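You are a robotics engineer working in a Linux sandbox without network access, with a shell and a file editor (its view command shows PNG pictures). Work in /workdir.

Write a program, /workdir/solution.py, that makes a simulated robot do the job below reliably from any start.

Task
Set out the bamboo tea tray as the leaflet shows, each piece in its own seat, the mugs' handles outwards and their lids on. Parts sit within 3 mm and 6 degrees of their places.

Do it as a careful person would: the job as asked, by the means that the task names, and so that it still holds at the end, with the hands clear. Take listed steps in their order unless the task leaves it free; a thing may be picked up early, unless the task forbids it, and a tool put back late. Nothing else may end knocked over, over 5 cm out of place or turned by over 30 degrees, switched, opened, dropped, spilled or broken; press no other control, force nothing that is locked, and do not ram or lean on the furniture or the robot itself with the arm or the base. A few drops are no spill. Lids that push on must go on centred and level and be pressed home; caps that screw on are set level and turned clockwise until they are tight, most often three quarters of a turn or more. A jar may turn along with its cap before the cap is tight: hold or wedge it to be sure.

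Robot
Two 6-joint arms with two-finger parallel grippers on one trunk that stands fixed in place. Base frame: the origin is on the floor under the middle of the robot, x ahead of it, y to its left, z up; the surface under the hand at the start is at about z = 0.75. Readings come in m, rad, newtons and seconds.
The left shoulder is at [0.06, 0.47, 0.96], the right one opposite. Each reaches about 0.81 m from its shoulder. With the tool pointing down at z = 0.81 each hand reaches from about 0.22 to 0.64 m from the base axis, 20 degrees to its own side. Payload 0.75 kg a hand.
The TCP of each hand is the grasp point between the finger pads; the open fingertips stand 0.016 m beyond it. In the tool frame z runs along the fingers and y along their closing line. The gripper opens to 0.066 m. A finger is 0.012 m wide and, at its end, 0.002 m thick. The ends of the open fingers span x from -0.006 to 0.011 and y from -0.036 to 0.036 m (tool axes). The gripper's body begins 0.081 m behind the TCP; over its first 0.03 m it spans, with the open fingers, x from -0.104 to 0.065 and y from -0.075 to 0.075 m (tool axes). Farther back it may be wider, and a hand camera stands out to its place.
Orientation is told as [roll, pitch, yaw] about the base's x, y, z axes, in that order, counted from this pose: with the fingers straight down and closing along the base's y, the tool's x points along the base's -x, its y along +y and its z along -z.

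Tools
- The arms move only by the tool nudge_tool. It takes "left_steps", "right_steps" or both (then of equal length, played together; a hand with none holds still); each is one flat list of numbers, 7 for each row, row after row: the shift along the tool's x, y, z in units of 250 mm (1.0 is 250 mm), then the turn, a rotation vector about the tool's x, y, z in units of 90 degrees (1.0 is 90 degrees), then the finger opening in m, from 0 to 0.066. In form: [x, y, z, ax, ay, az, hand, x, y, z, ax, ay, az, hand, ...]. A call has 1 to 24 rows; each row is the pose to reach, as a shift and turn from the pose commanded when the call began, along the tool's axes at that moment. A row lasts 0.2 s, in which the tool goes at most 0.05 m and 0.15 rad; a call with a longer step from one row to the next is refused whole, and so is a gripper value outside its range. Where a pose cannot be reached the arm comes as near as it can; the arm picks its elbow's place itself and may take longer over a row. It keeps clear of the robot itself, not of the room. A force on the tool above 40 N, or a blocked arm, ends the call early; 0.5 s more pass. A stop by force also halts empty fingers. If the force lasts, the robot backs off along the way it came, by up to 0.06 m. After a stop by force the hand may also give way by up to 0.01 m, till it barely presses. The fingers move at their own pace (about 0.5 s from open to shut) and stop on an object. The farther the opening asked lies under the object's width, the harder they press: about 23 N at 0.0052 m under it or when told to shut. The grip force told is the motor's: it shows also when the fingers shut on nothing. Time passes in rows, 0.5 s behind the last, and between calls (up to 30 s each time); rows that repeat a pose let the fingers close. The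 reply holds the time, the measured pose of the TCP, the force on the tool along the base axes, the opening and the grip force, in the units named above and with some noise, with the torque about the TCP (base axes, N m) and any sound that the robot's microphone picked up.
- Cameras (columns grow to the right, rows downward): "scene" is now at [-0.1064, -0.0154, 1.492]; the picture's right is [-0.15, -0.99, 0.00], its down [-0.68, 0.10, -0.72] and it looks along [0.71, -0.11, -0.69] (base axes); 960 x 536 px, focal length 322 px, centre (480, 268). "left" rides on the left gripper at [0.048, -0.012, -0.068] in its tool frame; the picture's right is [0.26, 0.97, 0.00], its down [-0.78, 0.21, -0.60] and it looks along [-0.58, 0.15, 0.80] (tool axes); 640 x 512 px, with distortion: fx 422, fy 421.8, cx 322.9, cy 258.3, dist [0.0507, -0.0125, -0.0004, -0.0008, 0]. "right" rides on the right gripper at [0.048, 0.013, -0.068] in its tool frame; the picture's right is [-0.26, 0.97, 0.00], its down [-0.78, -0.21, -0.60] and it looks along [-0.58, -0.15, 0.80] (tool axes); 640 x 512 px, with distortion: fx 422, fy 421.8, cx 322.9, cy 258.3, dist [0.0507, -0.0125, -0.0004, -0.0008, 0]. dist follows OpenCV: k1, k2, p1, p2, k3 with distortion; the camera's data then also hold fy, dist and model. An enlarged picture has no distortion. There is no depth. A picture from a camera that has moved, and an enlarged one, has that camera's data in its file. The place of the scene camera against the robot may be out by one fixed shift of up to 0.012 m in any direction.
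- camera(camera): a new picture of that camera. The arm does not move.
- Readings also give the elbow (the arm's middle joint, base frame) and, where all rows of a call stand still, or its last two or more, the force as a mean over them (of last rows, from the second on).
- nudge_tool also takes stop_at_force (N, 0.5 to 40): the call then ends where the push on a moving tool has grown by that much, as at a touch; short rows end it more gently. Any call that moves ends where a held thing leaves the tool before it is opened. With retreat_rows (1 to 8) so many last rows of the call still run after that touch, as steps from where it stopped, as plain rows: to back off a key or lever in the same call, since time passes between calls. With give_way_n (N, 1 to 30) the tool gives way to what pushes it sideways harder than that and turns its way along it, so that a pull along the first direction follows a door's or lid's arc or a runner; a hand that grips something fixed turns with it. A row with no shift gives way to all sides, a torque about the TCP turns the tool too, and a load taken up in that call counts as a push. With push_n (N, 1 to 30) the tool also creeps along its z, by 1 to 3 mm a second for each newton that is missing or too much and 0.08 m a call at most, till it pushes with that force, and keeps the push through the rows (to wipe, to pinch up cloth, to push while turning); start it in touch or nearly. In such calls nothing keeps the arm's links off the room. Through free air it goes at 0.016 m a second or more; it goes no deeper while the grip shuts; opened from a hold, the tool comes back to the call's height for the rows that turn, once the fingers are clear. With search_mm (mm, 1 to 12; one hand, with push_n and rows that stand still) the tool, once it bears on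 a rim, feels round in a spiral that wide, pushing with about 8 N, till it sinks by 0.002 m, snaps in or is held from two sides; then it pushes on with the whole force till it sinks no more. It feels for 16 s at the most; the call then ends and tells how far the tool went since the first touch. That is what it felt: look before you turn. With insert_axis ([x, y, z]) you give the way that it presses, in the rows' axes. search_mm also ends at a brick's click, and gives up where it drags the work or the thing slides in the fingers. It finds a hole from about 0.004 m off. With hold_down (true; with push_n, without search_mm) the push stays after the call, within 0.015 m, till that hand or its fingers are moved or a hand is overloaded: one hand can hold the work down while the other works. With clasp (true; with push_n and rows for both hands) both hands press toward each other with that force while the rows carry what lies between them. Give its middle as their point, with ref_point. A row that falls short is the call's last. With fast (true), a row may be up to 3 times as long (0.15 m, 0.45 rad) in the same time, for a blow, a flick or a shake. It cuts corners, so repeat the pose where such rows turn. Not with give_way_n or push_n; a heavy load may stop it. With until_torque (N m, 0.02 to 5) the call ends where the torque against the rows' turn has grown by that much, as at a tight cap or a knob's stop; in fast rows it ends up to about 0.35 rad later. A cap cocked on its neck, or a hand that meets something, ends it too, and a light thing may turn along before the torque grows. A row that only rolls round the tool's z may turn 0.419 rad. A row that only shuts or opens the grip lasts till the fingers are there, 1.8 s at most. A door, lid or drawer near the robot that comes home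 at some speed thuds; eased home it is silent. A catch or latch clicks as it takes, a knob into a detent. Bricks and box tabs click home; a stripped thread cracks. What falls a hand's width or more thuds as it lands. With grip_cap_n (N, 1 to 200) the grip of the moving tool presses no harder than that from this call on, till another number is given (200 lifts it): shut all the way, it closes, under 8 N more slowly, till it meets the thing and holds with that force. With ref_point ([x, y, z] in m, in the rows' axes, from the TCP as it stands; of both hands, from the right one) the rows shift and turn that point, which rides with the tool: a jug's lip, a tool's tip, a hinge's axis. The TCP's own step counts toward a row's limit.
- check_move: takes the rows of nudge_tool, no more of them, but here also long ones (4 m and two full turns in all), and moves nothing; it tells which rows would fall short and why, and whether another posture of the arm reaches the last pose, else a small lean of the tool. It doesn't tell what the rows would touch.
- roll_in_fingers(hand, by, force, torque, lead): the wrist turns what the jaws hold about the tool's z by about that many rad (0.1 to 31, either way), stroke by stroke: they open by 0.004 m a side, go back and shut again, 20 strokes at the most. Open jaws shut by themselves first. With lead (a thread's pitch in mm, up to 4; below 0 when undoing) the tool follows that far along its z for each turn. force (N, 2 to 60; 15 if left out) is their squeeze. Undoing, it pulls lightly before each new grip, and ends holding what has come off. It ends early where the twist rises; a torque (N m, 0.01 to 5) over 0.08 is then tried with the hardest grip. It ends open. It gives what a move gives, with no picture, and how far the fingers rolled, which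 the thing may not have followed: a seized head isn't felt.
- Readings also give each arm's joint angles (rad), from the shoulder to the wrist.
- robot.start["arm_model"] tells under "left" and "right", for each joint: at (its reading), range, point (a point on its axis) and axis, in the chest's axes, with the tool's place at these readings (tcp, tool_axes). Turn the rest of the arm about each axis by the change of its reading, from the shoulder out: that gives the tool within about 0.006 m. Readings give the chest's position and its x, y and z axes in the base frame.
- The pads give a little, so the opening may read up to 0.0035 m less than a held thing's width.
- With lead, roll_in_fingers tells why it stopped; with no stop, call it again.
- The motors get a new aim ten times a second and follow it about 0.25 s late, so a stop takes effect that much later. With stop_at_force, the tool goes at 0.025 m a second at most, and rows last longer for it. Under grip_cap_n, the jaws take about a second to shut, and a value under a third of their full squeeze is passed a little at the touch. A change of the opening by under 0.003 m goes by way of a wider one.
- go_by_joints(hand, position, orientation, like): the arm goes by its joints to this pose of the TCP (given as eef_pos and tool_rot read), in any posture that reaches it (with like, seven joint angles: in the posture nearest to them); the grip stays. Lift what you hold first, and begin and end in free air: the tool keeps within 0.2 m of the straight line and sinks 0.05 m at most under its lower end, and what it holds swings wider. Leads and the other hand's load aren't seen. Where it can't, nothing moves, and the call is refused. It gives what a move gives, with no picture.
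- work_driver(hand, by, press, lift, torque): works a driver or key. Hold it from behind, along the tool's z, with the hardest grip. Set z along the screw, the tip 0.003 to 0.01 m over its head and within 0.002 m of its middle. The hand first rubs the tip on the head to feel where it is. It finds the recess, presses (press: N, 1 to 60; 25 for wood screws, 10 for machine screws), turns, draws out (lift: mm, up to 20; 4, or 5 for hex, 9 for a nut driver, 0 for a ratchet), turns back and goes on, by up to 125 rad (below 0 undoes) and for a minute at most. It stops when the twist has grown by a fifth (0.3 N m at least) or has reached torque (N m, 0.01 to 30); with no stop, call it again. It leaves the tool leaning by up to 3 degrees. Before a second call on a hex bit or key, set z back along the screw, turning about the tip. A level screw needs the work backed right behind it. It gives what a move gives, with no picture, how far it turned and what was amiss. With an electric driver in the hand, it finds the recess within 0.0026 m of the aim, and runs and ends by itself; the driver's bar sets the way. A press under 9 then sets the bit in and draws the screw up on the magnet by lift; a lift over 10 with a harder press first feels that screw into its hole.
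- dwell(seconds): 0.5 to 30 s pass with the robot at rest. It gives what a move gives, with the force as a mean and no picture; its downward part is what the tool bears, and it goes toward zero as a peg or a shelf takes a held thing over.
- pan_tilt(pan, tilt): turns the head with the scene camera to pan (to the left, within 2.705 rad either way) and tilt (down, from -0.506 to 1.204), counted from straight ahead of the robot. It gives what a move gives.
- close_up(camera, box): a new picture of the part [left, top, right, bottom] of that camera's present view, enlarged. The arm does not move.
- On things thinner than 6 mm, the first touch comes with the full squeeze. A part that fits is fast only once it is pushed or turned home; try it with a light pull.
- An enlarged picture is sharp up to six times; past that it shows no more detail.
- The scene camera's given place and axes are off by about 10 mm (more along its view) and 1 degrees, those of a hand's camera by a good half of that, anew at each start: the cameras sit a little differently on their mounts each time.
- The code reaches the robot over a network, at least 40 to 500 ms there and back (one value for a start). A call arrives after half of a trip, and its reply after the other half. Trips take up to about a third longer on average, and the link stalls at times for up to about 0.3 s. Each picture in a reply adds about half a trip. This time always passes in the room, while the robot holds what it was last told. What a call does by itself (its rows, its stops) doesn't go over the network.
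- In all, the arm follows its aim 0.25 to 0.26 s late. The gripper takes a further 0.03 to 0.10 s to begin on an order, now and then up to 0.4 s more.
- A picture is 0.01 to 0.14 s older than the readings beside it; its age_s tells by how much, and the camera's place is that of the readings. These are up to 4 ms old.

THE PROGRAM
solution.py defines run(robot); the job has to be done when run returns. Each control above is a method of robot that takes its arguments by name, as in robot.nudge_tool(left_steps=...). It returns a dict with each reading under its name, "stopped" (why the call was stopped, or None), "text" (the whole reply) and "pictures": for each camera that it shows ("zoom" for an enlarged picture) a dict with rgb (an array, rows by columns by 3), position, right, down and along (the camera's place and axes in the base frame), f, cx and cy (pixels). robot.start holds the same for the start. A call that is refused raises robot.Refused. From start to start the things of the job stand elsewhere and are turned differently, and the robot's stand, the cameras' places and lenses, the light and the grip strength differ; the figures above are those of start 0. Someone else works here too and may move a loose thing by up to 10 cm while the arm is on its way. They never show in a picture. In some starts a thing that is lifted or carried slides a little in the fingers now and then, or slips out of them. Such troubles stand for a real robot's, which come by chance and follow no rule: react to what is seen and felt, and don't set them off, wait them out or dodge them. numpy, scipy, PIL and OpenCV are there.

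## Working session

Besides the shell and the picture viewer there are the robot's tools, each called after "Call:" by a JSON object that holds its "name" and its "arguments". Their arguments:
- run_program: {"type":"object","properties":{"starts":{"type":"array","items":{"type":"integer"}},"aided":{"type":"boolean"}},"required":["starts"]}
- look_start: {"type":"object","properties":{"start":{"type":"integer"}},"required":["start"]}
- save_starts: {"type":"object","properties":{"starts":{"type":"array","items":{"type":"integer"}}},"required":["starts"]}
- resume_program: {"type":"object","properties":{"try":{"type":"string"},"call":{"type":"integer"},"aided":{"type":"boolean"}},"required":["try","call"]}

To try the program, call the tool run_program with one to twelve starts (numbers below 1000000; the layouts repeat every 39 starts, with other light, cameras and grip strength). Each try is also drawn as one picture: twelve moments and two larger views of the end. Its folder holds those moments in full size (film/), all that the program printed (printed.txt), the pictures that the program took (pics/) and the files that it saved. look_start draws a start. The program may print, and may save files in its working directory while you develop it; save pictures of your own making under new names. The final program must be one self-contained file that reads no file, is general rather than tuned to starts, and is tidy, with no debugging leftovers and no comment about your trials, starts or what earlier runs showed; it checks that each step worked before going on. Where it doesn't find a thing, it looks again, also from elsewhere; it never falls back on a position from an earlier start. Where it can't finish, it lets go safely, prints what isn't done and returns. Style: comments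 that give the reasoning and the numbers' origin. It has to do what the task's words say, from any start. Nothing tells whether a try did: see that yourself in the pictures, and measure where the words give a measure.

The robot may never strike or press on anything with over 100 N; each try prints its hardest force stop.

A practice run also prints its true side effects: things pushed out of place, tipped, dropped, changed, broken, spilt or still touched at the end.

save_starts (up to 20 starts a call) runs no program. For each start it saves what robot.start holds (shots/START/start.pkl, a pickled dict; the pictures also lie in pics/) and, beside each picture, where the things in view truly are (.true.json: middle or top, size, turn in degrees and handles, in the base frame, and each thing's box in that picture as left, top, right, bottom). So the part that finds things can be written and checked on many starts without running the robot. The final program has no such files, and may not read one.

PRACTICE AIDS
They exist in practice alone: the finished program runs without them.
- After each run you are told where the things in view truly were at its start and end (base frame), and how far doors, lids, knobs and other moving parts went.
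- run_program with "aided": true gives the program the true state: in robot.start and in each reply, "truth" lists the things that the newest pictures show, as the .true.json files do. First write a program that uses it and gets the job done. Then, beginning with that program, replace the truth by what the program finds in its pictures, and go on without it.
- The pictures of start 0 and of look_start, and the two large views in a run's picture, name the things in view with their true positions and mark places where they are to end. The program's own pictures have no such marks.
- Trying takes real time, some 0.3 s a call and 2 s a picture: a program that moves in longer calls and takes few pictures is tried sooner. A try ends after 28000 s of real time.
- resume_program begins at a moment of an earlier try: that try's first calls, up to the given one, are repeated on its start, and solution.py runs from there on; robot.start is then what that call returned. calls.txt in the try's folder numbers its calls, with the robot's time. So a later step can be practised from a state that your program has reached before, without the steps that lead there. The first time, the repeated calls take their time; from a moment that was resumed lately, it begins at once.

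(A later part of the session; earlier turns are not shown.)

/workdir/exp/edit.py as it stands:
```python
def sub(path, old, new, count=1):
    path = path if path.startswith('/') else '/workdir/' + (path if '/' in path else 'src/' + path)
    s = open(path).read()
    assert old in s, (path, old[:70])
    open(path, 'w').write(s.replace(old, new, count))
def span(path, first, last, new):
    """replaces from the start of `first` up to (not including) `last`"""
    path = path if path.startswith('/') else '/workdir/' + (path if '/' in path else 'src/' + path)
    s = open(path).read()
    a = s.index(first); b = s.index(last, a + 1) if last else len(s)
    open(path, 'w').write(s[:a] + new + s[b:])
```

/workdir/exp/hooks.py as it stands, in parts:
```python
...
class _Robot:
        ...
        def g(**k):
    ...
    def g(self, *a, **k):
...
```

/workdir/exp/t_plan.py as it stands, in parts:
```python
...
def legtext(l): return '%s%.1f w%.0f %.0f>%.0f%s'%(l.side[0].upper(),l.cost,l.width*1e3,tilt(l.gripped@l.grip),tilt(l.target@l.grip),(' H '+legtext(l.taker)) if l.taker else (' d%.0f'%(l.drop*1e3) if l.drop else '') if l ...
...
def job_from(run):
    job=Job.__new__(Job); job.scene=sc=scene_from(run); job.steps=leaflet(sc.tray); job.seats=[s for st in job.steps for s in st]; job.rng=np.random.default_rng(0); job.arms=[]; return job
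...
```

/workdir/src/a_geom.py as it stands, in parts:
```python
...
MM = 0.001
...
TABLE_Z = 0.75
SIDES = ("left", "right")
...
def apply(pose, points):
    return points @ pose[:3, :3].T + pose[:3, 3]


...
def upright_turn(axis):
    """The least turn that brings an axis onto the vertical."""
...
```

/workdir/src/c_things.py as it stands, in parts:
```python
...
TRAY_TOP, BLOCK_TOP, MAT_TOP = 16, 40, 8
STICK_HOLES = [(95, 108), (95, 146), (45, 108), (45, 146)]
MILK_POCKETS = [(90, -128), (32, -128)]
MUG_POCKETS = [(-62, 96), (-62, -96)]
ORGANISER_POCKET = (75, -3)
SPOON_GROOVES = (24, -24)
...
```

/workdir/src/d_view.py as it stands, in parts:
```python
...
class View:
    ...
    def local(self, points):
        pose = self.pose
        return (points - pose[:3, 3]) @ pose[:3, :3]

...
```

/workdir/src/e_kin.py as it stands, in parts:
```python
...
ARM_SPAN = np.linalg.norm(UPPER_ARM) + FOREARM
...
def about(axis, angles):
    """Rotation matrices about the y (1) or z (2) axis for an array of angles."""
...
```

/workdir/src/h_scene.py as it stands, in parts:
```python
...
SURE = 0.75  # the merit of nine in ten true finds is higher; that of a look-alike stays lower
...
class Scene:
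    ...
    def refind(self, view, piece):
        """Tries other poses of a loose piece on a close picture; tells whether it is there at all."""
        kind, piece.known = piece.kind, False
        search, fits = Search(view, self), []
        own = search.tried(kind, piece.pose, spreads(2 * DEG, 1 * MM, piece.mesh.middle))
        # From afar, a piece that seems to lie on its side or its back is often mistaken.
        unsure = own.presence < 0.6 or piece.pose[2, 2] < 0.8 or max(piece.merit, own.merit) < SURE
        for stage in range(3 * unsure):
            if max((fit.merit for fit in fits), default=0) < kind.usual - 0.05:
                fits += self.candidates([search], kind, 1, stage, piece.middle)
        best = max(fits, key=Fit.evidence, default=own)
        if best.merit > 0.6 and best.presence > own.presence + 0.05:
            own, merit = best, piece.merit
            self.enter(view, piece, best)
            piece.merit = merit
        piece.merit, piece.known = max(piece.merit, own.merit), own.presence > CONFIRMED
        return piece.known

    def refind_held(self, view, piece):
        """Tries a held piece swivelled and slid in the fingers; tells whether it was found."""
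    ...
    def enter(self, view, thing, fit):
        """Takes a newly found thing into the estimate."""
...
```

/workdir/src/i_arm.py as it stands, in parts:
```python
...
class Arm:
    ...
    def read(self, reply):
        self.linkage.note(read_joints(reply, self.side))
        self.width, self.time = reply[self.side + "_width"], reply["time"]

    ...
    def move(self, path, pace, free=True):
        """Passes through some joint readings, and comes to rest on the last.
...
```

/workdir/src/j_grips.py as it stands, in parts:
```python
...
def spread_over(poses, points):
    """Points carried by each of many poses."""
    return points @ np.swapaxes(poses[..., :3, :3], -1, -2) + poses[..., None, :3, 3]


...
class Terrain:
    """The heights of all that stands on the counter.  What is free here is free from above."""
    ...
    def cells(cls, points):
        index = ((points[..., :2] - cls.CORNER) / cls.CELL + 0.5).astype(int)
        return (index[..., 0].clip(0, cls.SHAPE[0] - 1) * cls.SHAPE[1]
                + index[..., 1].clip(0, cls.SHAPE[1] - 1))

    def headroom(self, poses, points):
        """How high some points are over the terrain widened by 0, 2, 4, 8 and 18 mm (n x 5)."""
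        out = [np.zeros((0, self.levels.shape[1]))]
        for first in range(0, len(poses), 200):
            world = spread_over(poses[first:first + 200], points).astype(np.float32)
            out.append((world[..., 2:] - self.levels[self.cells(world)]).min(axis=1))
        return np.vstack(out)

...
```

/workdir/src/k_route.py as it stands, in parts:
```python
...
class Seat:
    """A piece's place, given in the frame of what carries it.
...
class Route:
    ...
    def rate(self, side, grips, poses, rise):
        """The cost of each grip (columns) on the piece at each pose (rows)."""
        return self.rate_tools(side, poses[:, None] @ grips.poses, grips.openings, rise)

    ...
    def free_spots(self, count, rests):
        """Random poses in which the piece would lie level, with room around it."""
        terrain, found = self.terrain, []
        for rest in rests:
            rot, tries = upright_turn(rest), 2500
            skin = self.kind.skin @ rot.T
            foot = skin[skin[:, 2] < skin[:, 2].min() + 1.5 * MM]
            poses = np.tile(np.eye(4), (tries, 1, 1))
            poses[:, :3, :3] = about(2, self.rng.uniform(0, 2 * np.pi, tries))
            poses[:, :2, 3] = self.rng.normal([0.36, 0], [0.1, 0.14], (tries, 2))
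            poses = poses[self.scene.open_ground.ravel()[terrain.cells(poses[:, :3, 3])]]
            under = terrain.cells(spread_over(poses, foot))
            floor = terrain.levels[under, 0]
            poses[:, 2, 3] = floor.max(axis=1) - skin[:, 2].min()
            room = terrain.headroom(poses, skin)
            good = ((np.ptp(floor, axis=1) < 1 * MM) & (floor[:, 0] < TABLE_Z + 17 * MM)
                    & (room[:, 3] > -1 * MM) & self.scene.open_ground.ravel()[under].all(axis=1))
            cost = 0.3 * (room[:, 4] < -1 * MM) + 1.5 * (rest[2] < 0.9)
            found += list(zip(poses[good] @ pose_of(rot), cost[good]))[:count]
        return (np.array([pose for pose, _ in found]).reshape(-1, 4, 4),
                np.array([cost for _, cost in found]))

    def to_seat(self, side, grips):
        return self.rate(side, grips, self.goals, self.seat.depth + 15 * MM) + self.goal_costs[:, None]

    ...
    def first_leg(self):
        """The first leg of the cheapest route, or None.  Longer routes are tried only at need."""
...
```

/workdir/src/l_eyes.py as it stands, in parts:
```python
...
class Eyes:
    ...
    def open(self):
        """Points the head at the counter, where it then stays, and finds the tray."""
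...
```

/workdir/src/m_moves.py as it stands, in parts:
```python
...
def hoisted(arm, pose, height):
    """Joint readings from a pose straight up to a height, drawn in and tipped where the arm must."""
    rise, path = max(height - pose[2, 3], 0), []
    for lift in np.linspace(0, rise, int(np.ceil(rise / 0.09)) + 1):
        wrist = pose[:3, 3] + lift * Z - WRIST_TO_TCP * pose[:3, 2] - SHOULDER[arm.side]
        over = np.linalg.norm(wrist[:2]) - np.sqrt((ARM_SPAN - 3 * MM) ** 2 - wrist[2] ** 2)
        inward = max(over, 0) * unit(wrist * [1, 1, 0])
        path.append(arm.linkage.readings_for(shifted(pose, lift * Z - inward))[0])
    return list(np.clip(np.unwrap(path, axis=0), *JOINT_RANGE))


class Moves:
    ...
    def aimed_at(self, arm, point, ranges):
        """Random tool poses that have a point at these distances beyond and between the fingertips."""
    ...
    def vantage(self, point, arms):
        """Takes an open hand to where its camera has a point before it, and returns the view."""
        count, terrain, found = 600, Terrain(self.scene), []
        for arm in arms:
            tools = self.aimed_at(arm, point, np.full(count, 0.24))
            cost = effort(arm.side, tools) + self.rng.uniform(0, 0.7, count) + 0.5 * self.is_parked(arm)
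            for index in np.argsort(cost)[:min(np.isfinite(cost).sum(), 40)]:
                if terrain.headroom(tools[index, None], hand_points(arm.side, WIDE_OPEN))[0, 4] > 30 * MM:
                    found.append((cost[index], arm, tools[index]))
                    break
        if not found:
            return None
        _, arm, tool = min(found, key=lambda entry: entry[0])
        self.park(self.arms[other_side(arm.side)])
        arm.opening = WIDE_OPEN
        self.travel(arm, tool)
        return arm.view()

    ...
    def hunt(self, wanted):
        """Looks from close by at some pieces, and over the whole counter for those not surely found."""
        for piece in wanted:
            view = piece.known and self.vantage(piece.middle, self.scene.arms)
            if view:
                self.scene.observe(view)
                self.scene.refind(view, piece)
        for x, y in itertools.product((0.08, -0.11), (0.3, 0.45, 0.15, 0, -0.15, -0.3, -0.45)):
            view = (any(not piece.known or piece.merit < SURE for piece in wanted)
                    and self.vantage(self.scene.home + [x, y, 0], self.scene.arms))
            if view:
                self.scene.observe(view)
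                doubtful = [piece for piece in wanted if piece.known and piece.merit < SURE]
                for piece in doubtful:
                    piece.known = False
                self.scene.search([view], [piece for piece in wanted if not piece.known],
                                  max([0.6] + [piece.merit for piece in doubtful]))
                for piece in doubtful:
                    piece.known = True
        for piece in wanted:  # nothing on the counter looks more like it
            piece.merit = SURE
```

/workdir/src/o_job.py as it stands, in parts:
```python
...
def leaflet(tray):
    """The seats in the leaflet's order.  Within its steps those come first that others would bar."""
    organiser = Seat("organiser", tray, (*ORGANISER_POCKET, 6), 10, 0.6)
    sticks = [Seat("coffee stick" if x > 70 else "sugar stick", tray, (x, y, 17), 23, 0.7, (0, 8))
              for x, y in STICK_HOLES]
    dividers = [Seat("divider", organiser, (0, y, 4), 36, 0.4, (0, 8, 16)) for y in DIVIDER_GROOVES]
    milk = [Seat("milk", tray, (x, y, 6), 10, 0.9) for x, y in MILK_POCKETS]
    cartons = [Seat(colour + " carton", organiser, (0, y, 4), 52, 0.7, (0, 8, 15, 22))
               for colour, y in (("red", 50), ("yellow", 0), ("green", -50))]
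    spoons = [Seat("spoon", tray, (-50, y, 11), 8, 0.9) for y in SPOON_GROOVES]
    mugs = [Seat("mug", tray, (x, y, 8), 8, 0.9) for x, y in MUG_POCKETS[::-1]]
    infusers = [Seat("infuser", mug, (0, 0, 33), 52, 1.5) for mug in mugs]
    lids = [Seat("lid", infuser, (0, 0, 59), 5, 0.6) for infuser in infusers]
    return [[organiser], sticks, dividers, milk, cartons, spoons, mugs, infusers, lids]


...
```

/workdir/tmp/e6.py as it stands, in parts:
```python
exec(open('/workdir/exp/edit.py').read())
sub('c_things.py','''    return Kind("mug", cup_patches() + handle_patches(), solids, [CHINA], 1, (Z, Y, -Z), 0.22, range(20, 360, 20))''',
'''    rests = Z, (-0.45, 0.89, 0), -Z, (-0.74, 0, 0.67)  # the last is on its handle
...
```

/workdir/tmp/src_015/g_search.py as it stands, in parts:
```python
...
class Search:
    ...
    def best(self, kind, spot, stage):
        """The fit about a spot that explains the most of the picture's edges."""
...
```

```bash
cd /workdir && cat > tmp/q.py <<'E'
import sys; sys.argv=sys.argv[:1]
exec(open('/workdir/exp/t_plan.py').read())
os.environ['CAL']='1'
for run in ('016_start6','016_start5'):
    job=job_from(run); sc=job.scene; sc.tray.local[0,3]-=0.039
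    p=[p for p in sc.pieces if p.name=='organiser'][0]; seat=job.seats[0]
    r=Route(sc,p,seat,job.rng); g=r.grips
    s={side:r.to_seat(side,g).min(axis=0)+g.costs for side in SIDES}
    tools,op,picks=r.picks(1)
    for side in SIDES: print(run,side,'seat',np.sort(s[side])[:3]*10,'pick',np.sort(picks[side].min(0))[:3]*10)
    spots,own=r.free_spots(120,p.kind.rests[:1]); print(len(spots)); print((spots[:12,:3,3]*1e3).T)
    sp=(spots[:,None]@r.likes).reshape(-1,4,4)
    for side in SIDES: print(side,np.sort(r.rate(side,g,sp,0.04).min(axis=1))[:5]*10)
    for k in range(3):
        l=Route(sc,p,seat,job.rng).first_leg(); print(l and legtext(l))
    ims=[]
    h=Terrain(sc).levels[:,0].reshape(Terrain.SHAPE)[125:475,100:800][::-1,::-1]; im=cv2.applyColorMap(np.uint8(np.clip((h-0.75)*1700,0,255)),cv2.COLORMAP_TURBO)
    im[~sc.open_ground[125:475,100:800][::-1,::-1]]//=2
    cv2.imwrite('/workdir/tmp/%s.png'%run[-1],im)
cv2.imwrite('/workdir/tmp/a.png',np.hstack([cv2.imread('/workdir/tmp/%s.png'%k) for k in '65']))
E
python3 tmp/q.py
```

```text
016_start6 left seat [1. 1. 1.] pick [inf inf inf]
016_start6 right seat [20. 21. 22.] pick [6. 9. 9.]
9
[[ 628.  581.  574.  440.  633.  644.  626.  667.  603.]
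 [   7.    1. -172. -366.   36.   62.   -2. -117.  149.]
 [ 750.  750.  758.  750.  750.  750.  750.  750.  750.]]
left [ 3.  4.  7.  8. 12.]
right [0. 0. 2. 2. 7.]
R7.9 w4 30>30
R6.8 w42 10>10 relay
R7.4 w42 20>20 relay
016_start5 left seat [10. 10. 11.] pick [inf inf inf]
016_start5 right seat [inf inf inf] pick [52. 52. 65.]
0
[]
left []
right []
R12.1 w4 30>40 H L0.0 w4 40>50
R12.1 w4 30>40 H L0.0 w4 40>50
R12.1 w4 30>40 H L0.0 w4 40>50
```

View /workdir/tmp/a.png

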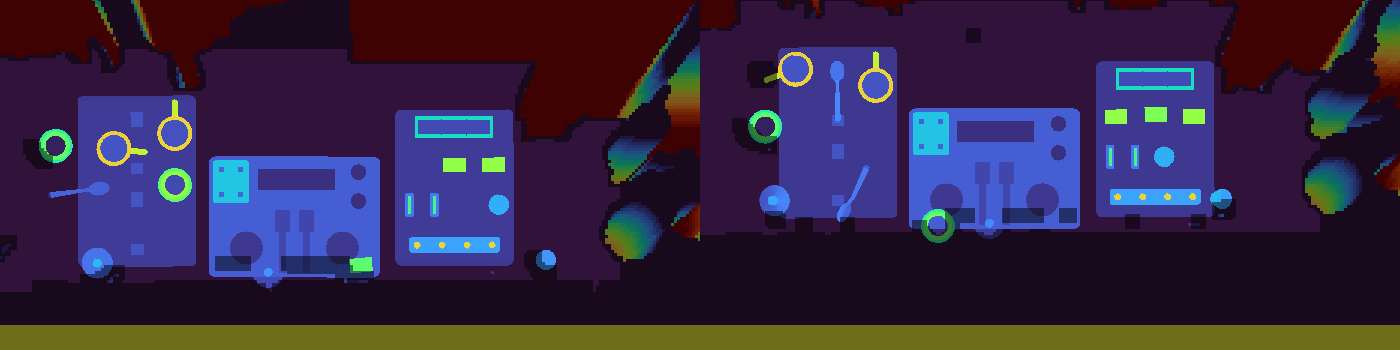

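```bash
cd /workdir && cp -r src tmp/src_016 && python3 - <<'E'
exec(open('/workdir/exp/edit.py').read())
sub('c_things','''STICK_HOLES = [(95, 108), (95, 146), (45, 108), (45, 146)]
MILK_POCKETS = [(90, -128), (32, -128)]''','''STICK_HOLES = [(x, y) for x in (95, 45) for y in (107.7, 145.7)]
MILK_POCKETS = [(90, -128.3), (32, -128.3)]''')
sub('c_things','ORGANISER_POCKET = (75, -3)','ORGANISER_POCKET = (75, -3.8)')
sub('o_job','Seat("divider", organiser, (0, y, 4), 36','Seat("divider", organiser, (-0.3, y, 4), 36')
# hoist
sub('m_moves','''    """Joint readings from a pose straight up to a height, drawn in and tipped where the arm must."""''',
'''    """Joint readings from a pose straight up to a height, drawn in where the arm would be too straight.

    With a nearly straight elbow, the joints' friction reads as a force that stops the move.
    """''')
sub('m_moves','''        over = np.linalg.norm(wrist[:2]) - np.sqrt((ARM_SPAN - 3 * MM) ** 2 - wrist[2] ** 2)
''','''        span = ARM_SPAN - min(3 * MM + 0.2 * lift, 25 * MM)
        over = np.linalg.norm(wrist[:2]) - np.sqrt(span ** 2 - wrist[2] ** 2)
''')
# vantage never opens a holding hand
sub('m_moves','''        for arm in arms:
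            tools = self.aimed_at(arm, point, np.full(count, 0.24))''','''        for arm in (arm for arm in arms if not arm.held):
            tools = self.aimed_at(arm, point, np.full(count, 0.24))''')
sub('m_moves','''        for piece in wanted:  # nothing on the counter looks more like it
            piece.merit = SURE''','''        for piece in wanted:  # nothing on the counter looks more like it
            piece.merit, piece.known = SURE, piece.known and piece.misses < 2''')
# mug twins
sub('h_scene','''        if best.merit > 0.6 and best.presence > own.presence + 0.05:
            own, merit = best, piece.merit
            self.enter(view, piece, best)
            piece.merit = merit
''','''        if best.merit > 0.6 and best.presence > own.presence + 0.05:
            own, merit, axis = best, piece.merit, np.outer([0, 2], kind.mesh.middle * Z)
            # A mug fits better with its handle hidden, but that is no news once the handle was seen.
            if not (kind.twins and piece.oriented
                    and np.abs(apply(best.pose, axis) - apply(piece.pose, axis)).max() < 6 * MM):
                self.enter(view, piece, best)
            piece.merit = merit
''')
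# spots may bridge pockets
span('k_route','''        """Random poses in which the piece would lie level''','''            cost = 0.3 * (room''','''        """Random poses in which the piece would lie level, with room around it.

        Its foot may bridge a pocket, if on every side it is borne near its edge.
        """
        terrain, found, ways = self.terrain, [], about(2, np.arange(8) * np.pi / 4)[:, 0]
        for rest in rests:
            rot, tries = upright_turn(rest), 2500
            skin = self.kind.skin @ rot.T
            foot = skin[skin[:, 2] < skin[:, 2].min() + 1.5 * MM]
            poses = np.tile(np.eye(4), (tries, 1, 1))
            poses[:, :3, :3] = about(2, self.rng.uniform(0, 2 * np.pi, tries))
            poses[:, :2, 3] = self.rng.normal([0.36, 0], [0.1, 0.14], (tries, 2))
            poses = poses[self.scene.open_ground.ravel()[terrain.cells(poses[:, :3, 3])]]
            under = terrain.cells(spread_over(poses, foot))
            floor = terrain.levels[under, 0].max(axis=1)
            borne = terrain.lows[under] > floor[:, None] - 1 * MM
            out = (foot - foot.mean(axis=0)) @ ways.T
            steady = np.all([(borne & (side >= 0.7 * side.max())).any(axis=1) for side in out.T], axis=0)
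            poses[:, 2, 3] = floor - skin[:, 2].min()
            room = terrain.headroom(poses, skin)
            good = (steady & (floor < TABLE_Z + 17 * MM) & (room[:, 3] > -1 * MM)
                    & self.scene.open_ground.ravel()[under].all(axis=1))
''')
E
grep -n "def span" -A12 exp/edit.py; sed -n '/def free_spots/,/def to_seat/p' src/k_route.py
```

```text
6:def span(path, first, last, new):
7-    """replaces from the start of `first` up to (not including) `last`"""
8-    path = path if path.startswith('/') else '/workdir/' + (path if '/' in path else 'src/' + path)
9-    s = open(path).read()
10-    a = s.index(first); b = s.index(last, a + 1) if last else len(s)
11-    open(path, 'w').write(s[:a] + new + s[b:])
    def free_spots(self, count, rests):
        """Random poses in which the piece would lie level, with room around it."""
        terrain, found = self.terrain, []
        for rest in rests:
            rot, tries = upright_turn(rest), 2500
            skin = self.kind.skin @ rot.T
            foot = skin[skin[:, 2] < skin[:, 2].min() + 1.5 * MM]
            poses = np.tile(np.eye(4), (tries, 1, 1))
            poses[:, :3, :3] = about(2, self.rng.uniform(0, 2 * np.pi, tries))
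            poses[:, :2, 3] = self.rng.normal([0.36, 0], [0.1, 0.14], (tries, 2))
            poses = poses[self.scene.open_ground.ravel()[terrain.cells(poses[:, :3, 3])]]
            under = terrain.cells(spread_over(poses, foot))
            floor = terrain.levels[under, 0]
            poses[:, 2, 3] = floor.max(axis=1) - skin[:, 2].min()
            room = terrain.headroom(poses, skin)
            good = ((np.ptp(floor, axis=1) < 1 * MM) & (floor[:, 0] < TABLE_Z + 17 * MM)
                    & (room[:, 3] > -1 * MM) & self.scene.open_ground.ravel()[under].all(axis=1))
            cost = 0.3 * (room[:, 4] < -1 * MM) + 1.5 * (rest[2] < 0.9)
            found += list(zip(poses[good] @ pose_of(rot), cost[good]))[:count]
        return (np.array([pose for pose, _ in found]).reshape(-1, 4, 4),
                np.array([cost for _, cost in found]))

    def to_seat(self, side, grips):Traceback (most recent call last):
  File "<stdin>", line 2, in <module>
  File "<string>", line 3, in sub
FileNotFoundError: [Errno 2] No such file or directory: '/workdir/src/c_things'
```

```bash
cd /workdir && wc -l src/*.py && cat exp/edit.py exp/mode.py && cat src/c_things.py
```

```text
   108 src/a_geom.py
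   161 src/c_mesh.py
   270 src/c_things.py
   376 src/d_view.py
    81 src/e_kin.py
   212 src/f_belief.py
   212 src/g_search.py
   321 src/h_scene.py
   238 src/i_arm.py
   203 src/j_grips.py
   309 src/k_route.py
    84 src/l_eyes.py
   165 src/m_moves.py
   236 src/n_carry.py
   287 src/o_job.py
  3263 total
def sub(path, old, new, count=1):
    path = path if path.startswith('/') else '/workdir/' + (path if '/' in path else 'src/' + path)
    s = open(path).read()
    assert old in s, (path, old[:70])
    open(path, 'w').write(s.replace(old, new, count))
def span(path, first, last, new):
    """replaces from the start of `first` up to (not including) `last`"""
    path = path if path.startswith('/') else '/workdir/' + (path if '/' in path else 'src/' + path)
    s = open(path).read()
    a = s.index(first); b = s.index(last, a + 1) if last else len(s)
    open(path, 'w').write(s[:a] + new + s[b:])
def mode(robot):
    _S['limit'] = 2400
    _run(robot)
# --------------------------------------------------------------------------
# The things of the job.  Sizes are in mm and were measured by fitting these
# models to enlarged camera pictures; colours are those of a lit, level face.
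# Each frame has its origin in the middle of the foot and z up.
# --------------------------------------------------------------------------

COUNTER = (64, 56, 42)
BAMBOO = (128, 103, 60)
FELT = (74, 100, 114)
WOOD = (98, 54, 33)
CHINA = (170, 166, 155)
STEEL = (115, 113, 108)
FOIL = (46, 83, 137)
RED, YELLOW, GREEN = (135, 46, 40), (169, 130, 36), (53, 106, 58)
BLACK = (22, 22, 21)

TRAY_TOP, BLOCK_TOP, MAT_TOP = 16, 40, 8
STICK_HOLES = [(95, 108), (95, 146), (45, 108), (45, 146)]
MILK_POCKETS = [(90, -128), (32, -128)]
MUG_POCKETS = [(-62, 96), (-62, -96)]
ORGANISER_POCKET = (75, -3)
SPOON_GROOVES = (24, -24)
DIVIDER_GROOVES = (25, -25)
RACK_HOLES = [(-114.5, y) for y in (75, 25, -25, -75)]
DIVIDER_SLOTS = [(-34.5, 90), (-34.5, 40)]


def dimmed(colour):
    return tuple(0.8 * c for c in colour)


def box(low, high):
    """A solid for the distance checks: (is round, middle, half sizes)."""
    low, high = np.array(low) * MM, np.array(high) * MM
    return False, (low + high) / 2, (high - low) / 2


def ring(inner, outer, low, high, x=0, y=0):
    """An upright tube; its half sizes are half the wall, the wall's radius and half the height."""
    inner = inner or -outer
    return (True, np.array([x, y, (low + high) / 2]) * MM,
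            np.array([outer - inner, outer + inner, high - low]) * MM / 2)


class Kind:
    """What the things of one sort share.

    spins: how many turns about its z leave it alike (0 for a round thing).
    rests: the axes of its own that can point up when it lies loose.
    twins: turns that leave it so nearly alike that each has to be tried on a picture.
    inked: lines across its print; only that tells its top from its foot.
    """

    def __init__(self, name, patches, solids, colours, spins=1, rests=(Z,), mass=0.02, twins=(),
                 inked=None):
        self.name, self.solids, self.colours, self.inked = name, solids, colours, inked
        self.spins, self.rests, self.mass = spins, [unit(np.array(r, float)) for r in rests], mass
        self.mesh = Mesh(patches, valleys=name == "lid")
        self.skin = self.mesh.surface_points(max(5 * MM, self.mesh.radius / 7))
        self.girth = np.median(np.ptp(self.mesh.bounds, axis=0))
        self.is_board = self.girth > 0.2
        self.is_slim = name.endswith(("stick", "divider"))  # it does not stand by itself
        # The share of its edges that a picture usually confirms; things hide part of a board.
        self.usual = 0.65 if self.is_board else 0.85
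        self.plain = 0.25 if name == "divider" else 0.5  # edge-on, a divider shows little colour
        self.twins = [pose_of(turn(angle * DEG * Z)) for angle in twins]
        self.upended = turned_about(np.eye(4), self.mesh.middle, np.pi * X)

    def likes(self, count=24):
        """The turns in its own frame that leave it alike."""
        angles = np.linspace(0, 2 * np.pi, self.spins or count, endpoint=False)
        return np.array([pose_of(turn(a * Z)) for a in angles])

    def apart(self, a, b):
        """The angle between two orientations, leaving out the turns that change nothing."""
        if self.spins == 0:
            return float(np.arccos(np.clip(a[:3, 2] @ b[:3, 2], -1, 1)))
        return min(turn_angle(a[:3, :3] @ like[:3, :3], b) for like in self.likes())

    def aligned(self, pose, like):
        """The same thing in the same place, with its frame turned as nearly like another as can be."""
        relative = pose[:3, :3].T @ like[:3, :3]
        angle = np.arctan2(relative[1, 0] - relative[0, 1], relative[0, 0] + relative[1, 1])
        if self.spins:
            angle = np.round(angle * self.spins / (2 * np.pi)) * 2 * np.pi / self.spins
        return pose @ pose_of(turn(angle * Z))


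def tray_kind():
    groove = np.array([(-114, -8.3), (-32, -8.3), (-32, -15.2), (14, -15.2),
                       (14, 15.2), (-32, 15.2), (-32, 8.3), (-114, 8.3)])
    pockets = ([(circle(x, y, 34), 8) for x, y in MUG_POCKETS]
               + [(circle(x, y, 16.4, 28), 6) for x, y in MILK_POCKETS]
               + [(groove + [0, y], 11) for y in SPOON_GROOVES]
               + [(oblong(*ORGANISER_POCKET, 44, 156), 6)])
    patches = slab(oblong(0, 0, 240, 340, 12), 0, TRAY_TOP, BAMBOO, pockets, 19.3)
    patches += slab(oblong(70, 127, 84, 70, 4), TRAY_TOP, BLOCK_TOP, BAMBOO,
                    [(circle(x, y, 6.8, 20), TRAY_TOP + 1) for x, y in STICK_HOLES], 19.3)
    return Kind("tray", patches, [box((-120, -170, 0), (120, 170, TRAY_TOP)),
                                  box((28, 92, 0), (112, 162, BLOCK_TOP))], [BAMBOO])


def left_mat_kind():
    patches = slab(oblong(0, 0, 340, 234.5, 10), 0, MAT_TOP, FELT, step=500)
    solids = [box((-170, -117, 0), (170, 117, MAT_TOP))]
    for x, length in ((123, 28), (24.5, 20), (-37.5, 28), (-136, 20)):  # rests for the spoons
        patches += slab(oblong(x, 0, length, 23, 1), MAT_TOP, 14, FELT, step=500)
        solids.append(box((x - length / 2, -11.5, 0), (x + length / 2, 11.5, 14)))
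    return Kind("left mat", patches, solids, [FELT])


def right_mat_kind():
    patches = slab(oblong(0, 0, 310, 234.5, 10), 0, MAT_TOP, FELT, step=500)
    patches += slab(oblong(-114.5, 0, 30, 180, 5), MAT_TOP, 32, FELT,
                    [(circle(x, y, 6.8, 20), MAT_TOP + 1) for x, y in RACK_HOLES], 19.3)
    solids = [box((-155, -117, 0), (155, 117, MAT_TOP)), box((-130, -90, 0), (-99, 90, 32))]
    for x, y in DIVIDER_SLOTS:
        patches += slab(oblong(x, y, 46, 14.5, 2), MAT_TOP, 22, FELT,
                        [(oblong(x, y, 35, 5), MAT_TOP + 1)], 9.3)
        solids.append(box((x - 23, y - 7.5, 0), (x + 23, y + 7.5, 22)))
    return Kind("right mat", patches, solids, [FELT])


def stick_kind(name, colour):
    profile = [(4.4, 0), (6, 2.6), (6, 82.4), (4.4, 85)]
    inked = np.array([[(x, y, z) for z in np.linspace(54, 70, 13)] for x, y in circle(0, 0, 6, 16)])
    return Kind(name, turned(profile, colour, 20), [ring(0, 6, 0, 85)], [colour], 0, (Z, X), 0.005,
                inked=inked * MM)


def organiser_kind():
    side = [(15, -73)]
    for y in sorted(DIVIDER_GROOVES):
        side += [(15, y - 2.5), (17.5, y - 2.5), (17.5, y + 2.5), (15, y + 2.5)]
    side = np.array(side + [(15, 73)])
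    patches = slab(oblong(0, 0, 42, 154), 0, 40, WOOD, [(np.vstack([side, -side]), 4)], 7.3)
    solids = [box((15, -77, 0), (21, 77, 40)), box((-21, -77, 0), (-15, 77, 40)),
              box((-21, 73, 0), (21, 77, 40)), box((-21, -77, 0), (21, -73, 40)),
              box((-21, -77, 0), (21, 77, 4))]
    return Kind("organiser", patches, solids, [WOOD], 2, (Z, X, -Z), 0.08)


def divider_kind():
    corners = (-17, -1.75, 0), (17, 1.75, 52)
    return Kind("divider", block(*corners, BAMBOO), [box(*corners)], [BAMBOO], 2, (Y,))


def carton_kind(name, colour):
    corners = (-13.5, -21.5, 0), (13.5, 21.5, 64)
    inked = np.array([[(x, y, z) for y in np.linspace(-12, 12, 17)]
                      for x in (-13.5, 13.5) for z in (45.5, 47, 48.5)])
    return Kind(name, block(*corners, colour), [box(*corners)], [colour], 2, (Z, X, Y), inked=inked * MM)


def milk_kind():
    profile = [(13.8, 0), (14.7, 1), (17.4, 25.2), (19.5, 25.2), (19.5, 26)]
    return Kind("milk", turned(profile, [CHINA, CHINA, FOIL, FOIL], 28),
                [ring(0, 15.5, 0, 13), ring(0, 17, 13, 25), ring(0, 19.5, 24.5, 26)],
                [FOIL, CHINA], 0, (Z, (0.98, 0, 0.19), -Z), 0.015)


def cup_patches():
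    return turned([(28.3, 0), (31.9, 3.6), (34, 85), (30, 85), (28, 5)], [CHINA] * 3 + [dimmed(CHINA)])


def handle_patches():
    bend = np.linspace(0, np.pi / 2, 5)
    return tube([(31, 21.3)] + [(45.4 + 16.6 * np.sin(a), 41 - 16.6 * np.cos(a)) for a in bend]
                + [(50 + 12 * np.cos(a), 58.3 + 12 * np.sin(a)) for a in bend] + [(32, 70.3)], 4.9, CHINA)


CUP, HANDLE = Mesh(cup_patches()), Mesh(handle_patches())


def mug_kind():
    solids = [ring(29.7, 33.8, 55, 85), ring(28.5, 33, 0, 55), ring(0, 31, 0, 5),
              box((33, -5, 18), (67, 5, 75))]
    rests = Z, (-0.45, 0.89, 0), -Z, (-0.74, 0, 0.67)  # the last is on its handle
    return Kind("mug", cup_patches() + handle_patches(), solids, [CHINA], 1, rests, 0.22, range(20, 360, 20))


def spoon_kind():
    def rim(scale, z):
        return at_height(circle(0, 0, scale, 28) * [20, 12.9] + [42, 0], z)

    def section(x, half, top):
        return np.array([(x, -half, top - 3), (x, half, top - 3), (x, half, top), (x, -half, top)])

    shine = (150, 148, 140)
    patches = lofted([rim(0.3, 0), rim(0.75, 2.6), rim(1, 6.4)], shine)
    patches += lofted([section(-61.5, 4.1, 3), section(-56, 5, 3.3), section(6.7, 2.6, 11.3),
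                       section(23, 2.7, 7.3)], shine)
    solids = [box((22, -12, 1), (62, 12, 6.4)), box((-25, -3.3, 5), (22, 3.3, 11)),
              box((-62, -5, 0), (-25, 5, 7))]
    return Kind("spoon", patches, solids, [CHINA], 1, (Z, -Z))


def infuser_kind():
    profile = [(21.8, 0), (24, 2.3), (28, 52), (33, 52), (33, 54.5), (28, 54.5), (28, 64),
               (24.5, 64), (21, 3)]
    patches = turned(profile, [dimmed(STEEL)] * 3 + [STEEL] * 4 + [dimmed(STEEL)])
    solids = [ring(24.5, 28, 30, 64), ring(22, 26, 0, 30), ring(0, 24, 0, 3), ring(26, 33, 52, 55.5)]
    return Kind("infuser", patches, solids, [CHINA], 0, (Z, (0.985, 0, 0.17), -Z), 0.05)


def lid_kind():
    profile = [(23, 0), (23, 5), (30, 5), (30, 10.1), (28.7, 11.4), (8, 11.4), (8, 26), (6, 28)]
    patches = turned(profile, [WOOD, WOOD, dimmed(WOOD), WOOD, WOOD, dimmed(WOOD), WOOD])
    solids = [ring(0, 23, 0, 5), ring(0, 30, 5, 11.4), ring(0, 8, 11, 28)]
    return Kind("lid", patches, solids, [WOOD], 0, (Z, (0.6, 0, -0.8)), 0.025)


KINDS = {kind.name: kind for kind in (
    tray_kind(), left_mat_kind(), right_mat_kind(), organiser_kind(), milk_kind(), mug_kind(),
    spoon_kind(), infuser_kind(), lid_kind(), divider_kind(),
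    stick_kind("sugar stick", CHINA), stick_kind("coffee stick", WOOD), carton_kind("red carton", RED),
    carton_kind("yellow carton", YELLOW), carton_kind("green carton", GREEN))}


def distances(solids, points):
    """From each point to the nearest of some solids; negative inside."""
    nearest = np.full(len(points), np.inf)
    for is_round, middle, half in solids:
        local = points - middle
        if is_round:
            over = np.column_stack([np.abs(np.hypot(local[:, 0], local[:, 1]) - half[1]) - half[0],
                                    np.abs(local[:, 2]) - half[2]])
        else:
            over = np.abs(local) - half
        outside = np.linalg.norm(np.maximum(over, 0), axis=1)
        nearest = np.minimum(nearest, outside + np.minimum(over.max(axis=1), 0))
    return nearest


# --------------------------------------------------------------------------
# The hand, in mm along the tool's axes, fitted to its outline in the pictures.
# --------------------------------------------------------------------------

# Sections of a finger: z, its span in x, and its inner and outer face counted
# from half the opening.  The inner face slopes by 6 degrees, so the tips grip.
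FINGER = [(-47, -25.4, 24.6, 7.0, 26.6), (-30, -18.8, 17.7, 4.9, 23.1),
          (-10, -11.3, 14.0, 2.7, 14.0), (17.2, -1.2, 8.7, 0.0, 1.6)]
FINGER_ROOT = ((-28, 7.5, -66), (33, 28, -46))
PAD = np.array([3.7, 0, 14]) * MM  # where the tips bear on what they hold
PAD_GIVE = 0.8 * MM  # by so much the opening reads less than a held thing's width
WIDE_OPEN = 66 * MM
HAND_BLOCKS = [((-26, -77, -100), (22, 77, -66)),  # rail
               ((-42, -35, -140), (30, 35, -93)),  # motor
               ((-108, -23, -136), (-40, 23, -92)),  # unused camera housing
               ((-36, -36, -235), (36, 36, -140))]  # wrist
CAMERA_BLOCK = ((22, -2, -92), (68, 28, -64))  # on the right hand; mirrored on the left


def finger_patches():
    return lofted([np.array([(a, inner, z), (b, inner, z), (b, outer, z), (a, outer, z)])
                   for z, a, b, inner, outer in FINGER], BLACK)


def both_fingers(patches, opening):
    return [patch for sign in (1, -1) for patch in
            moved(patches, np.diag([1, sign, 1]), (0, sign * opening / 2 / MM, 0))]


def hand_patches(side):
    camera = moved(block(*CAMERA_BLOCK, BLACK), np.diag([1, 1 if side == "right" else -1, 1]))
    return [patch for low, high in HAND_BLOCKS for patch in block(low, high, BLACK)] + camera


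HANDS = {side: Mesh(hand_patches(side)) for side in SIDES}
LIMB = Mesh(block((-42, -42, -40), (42, 42, 340), BLACK))  # upper arm or forearm, from its joint on
```

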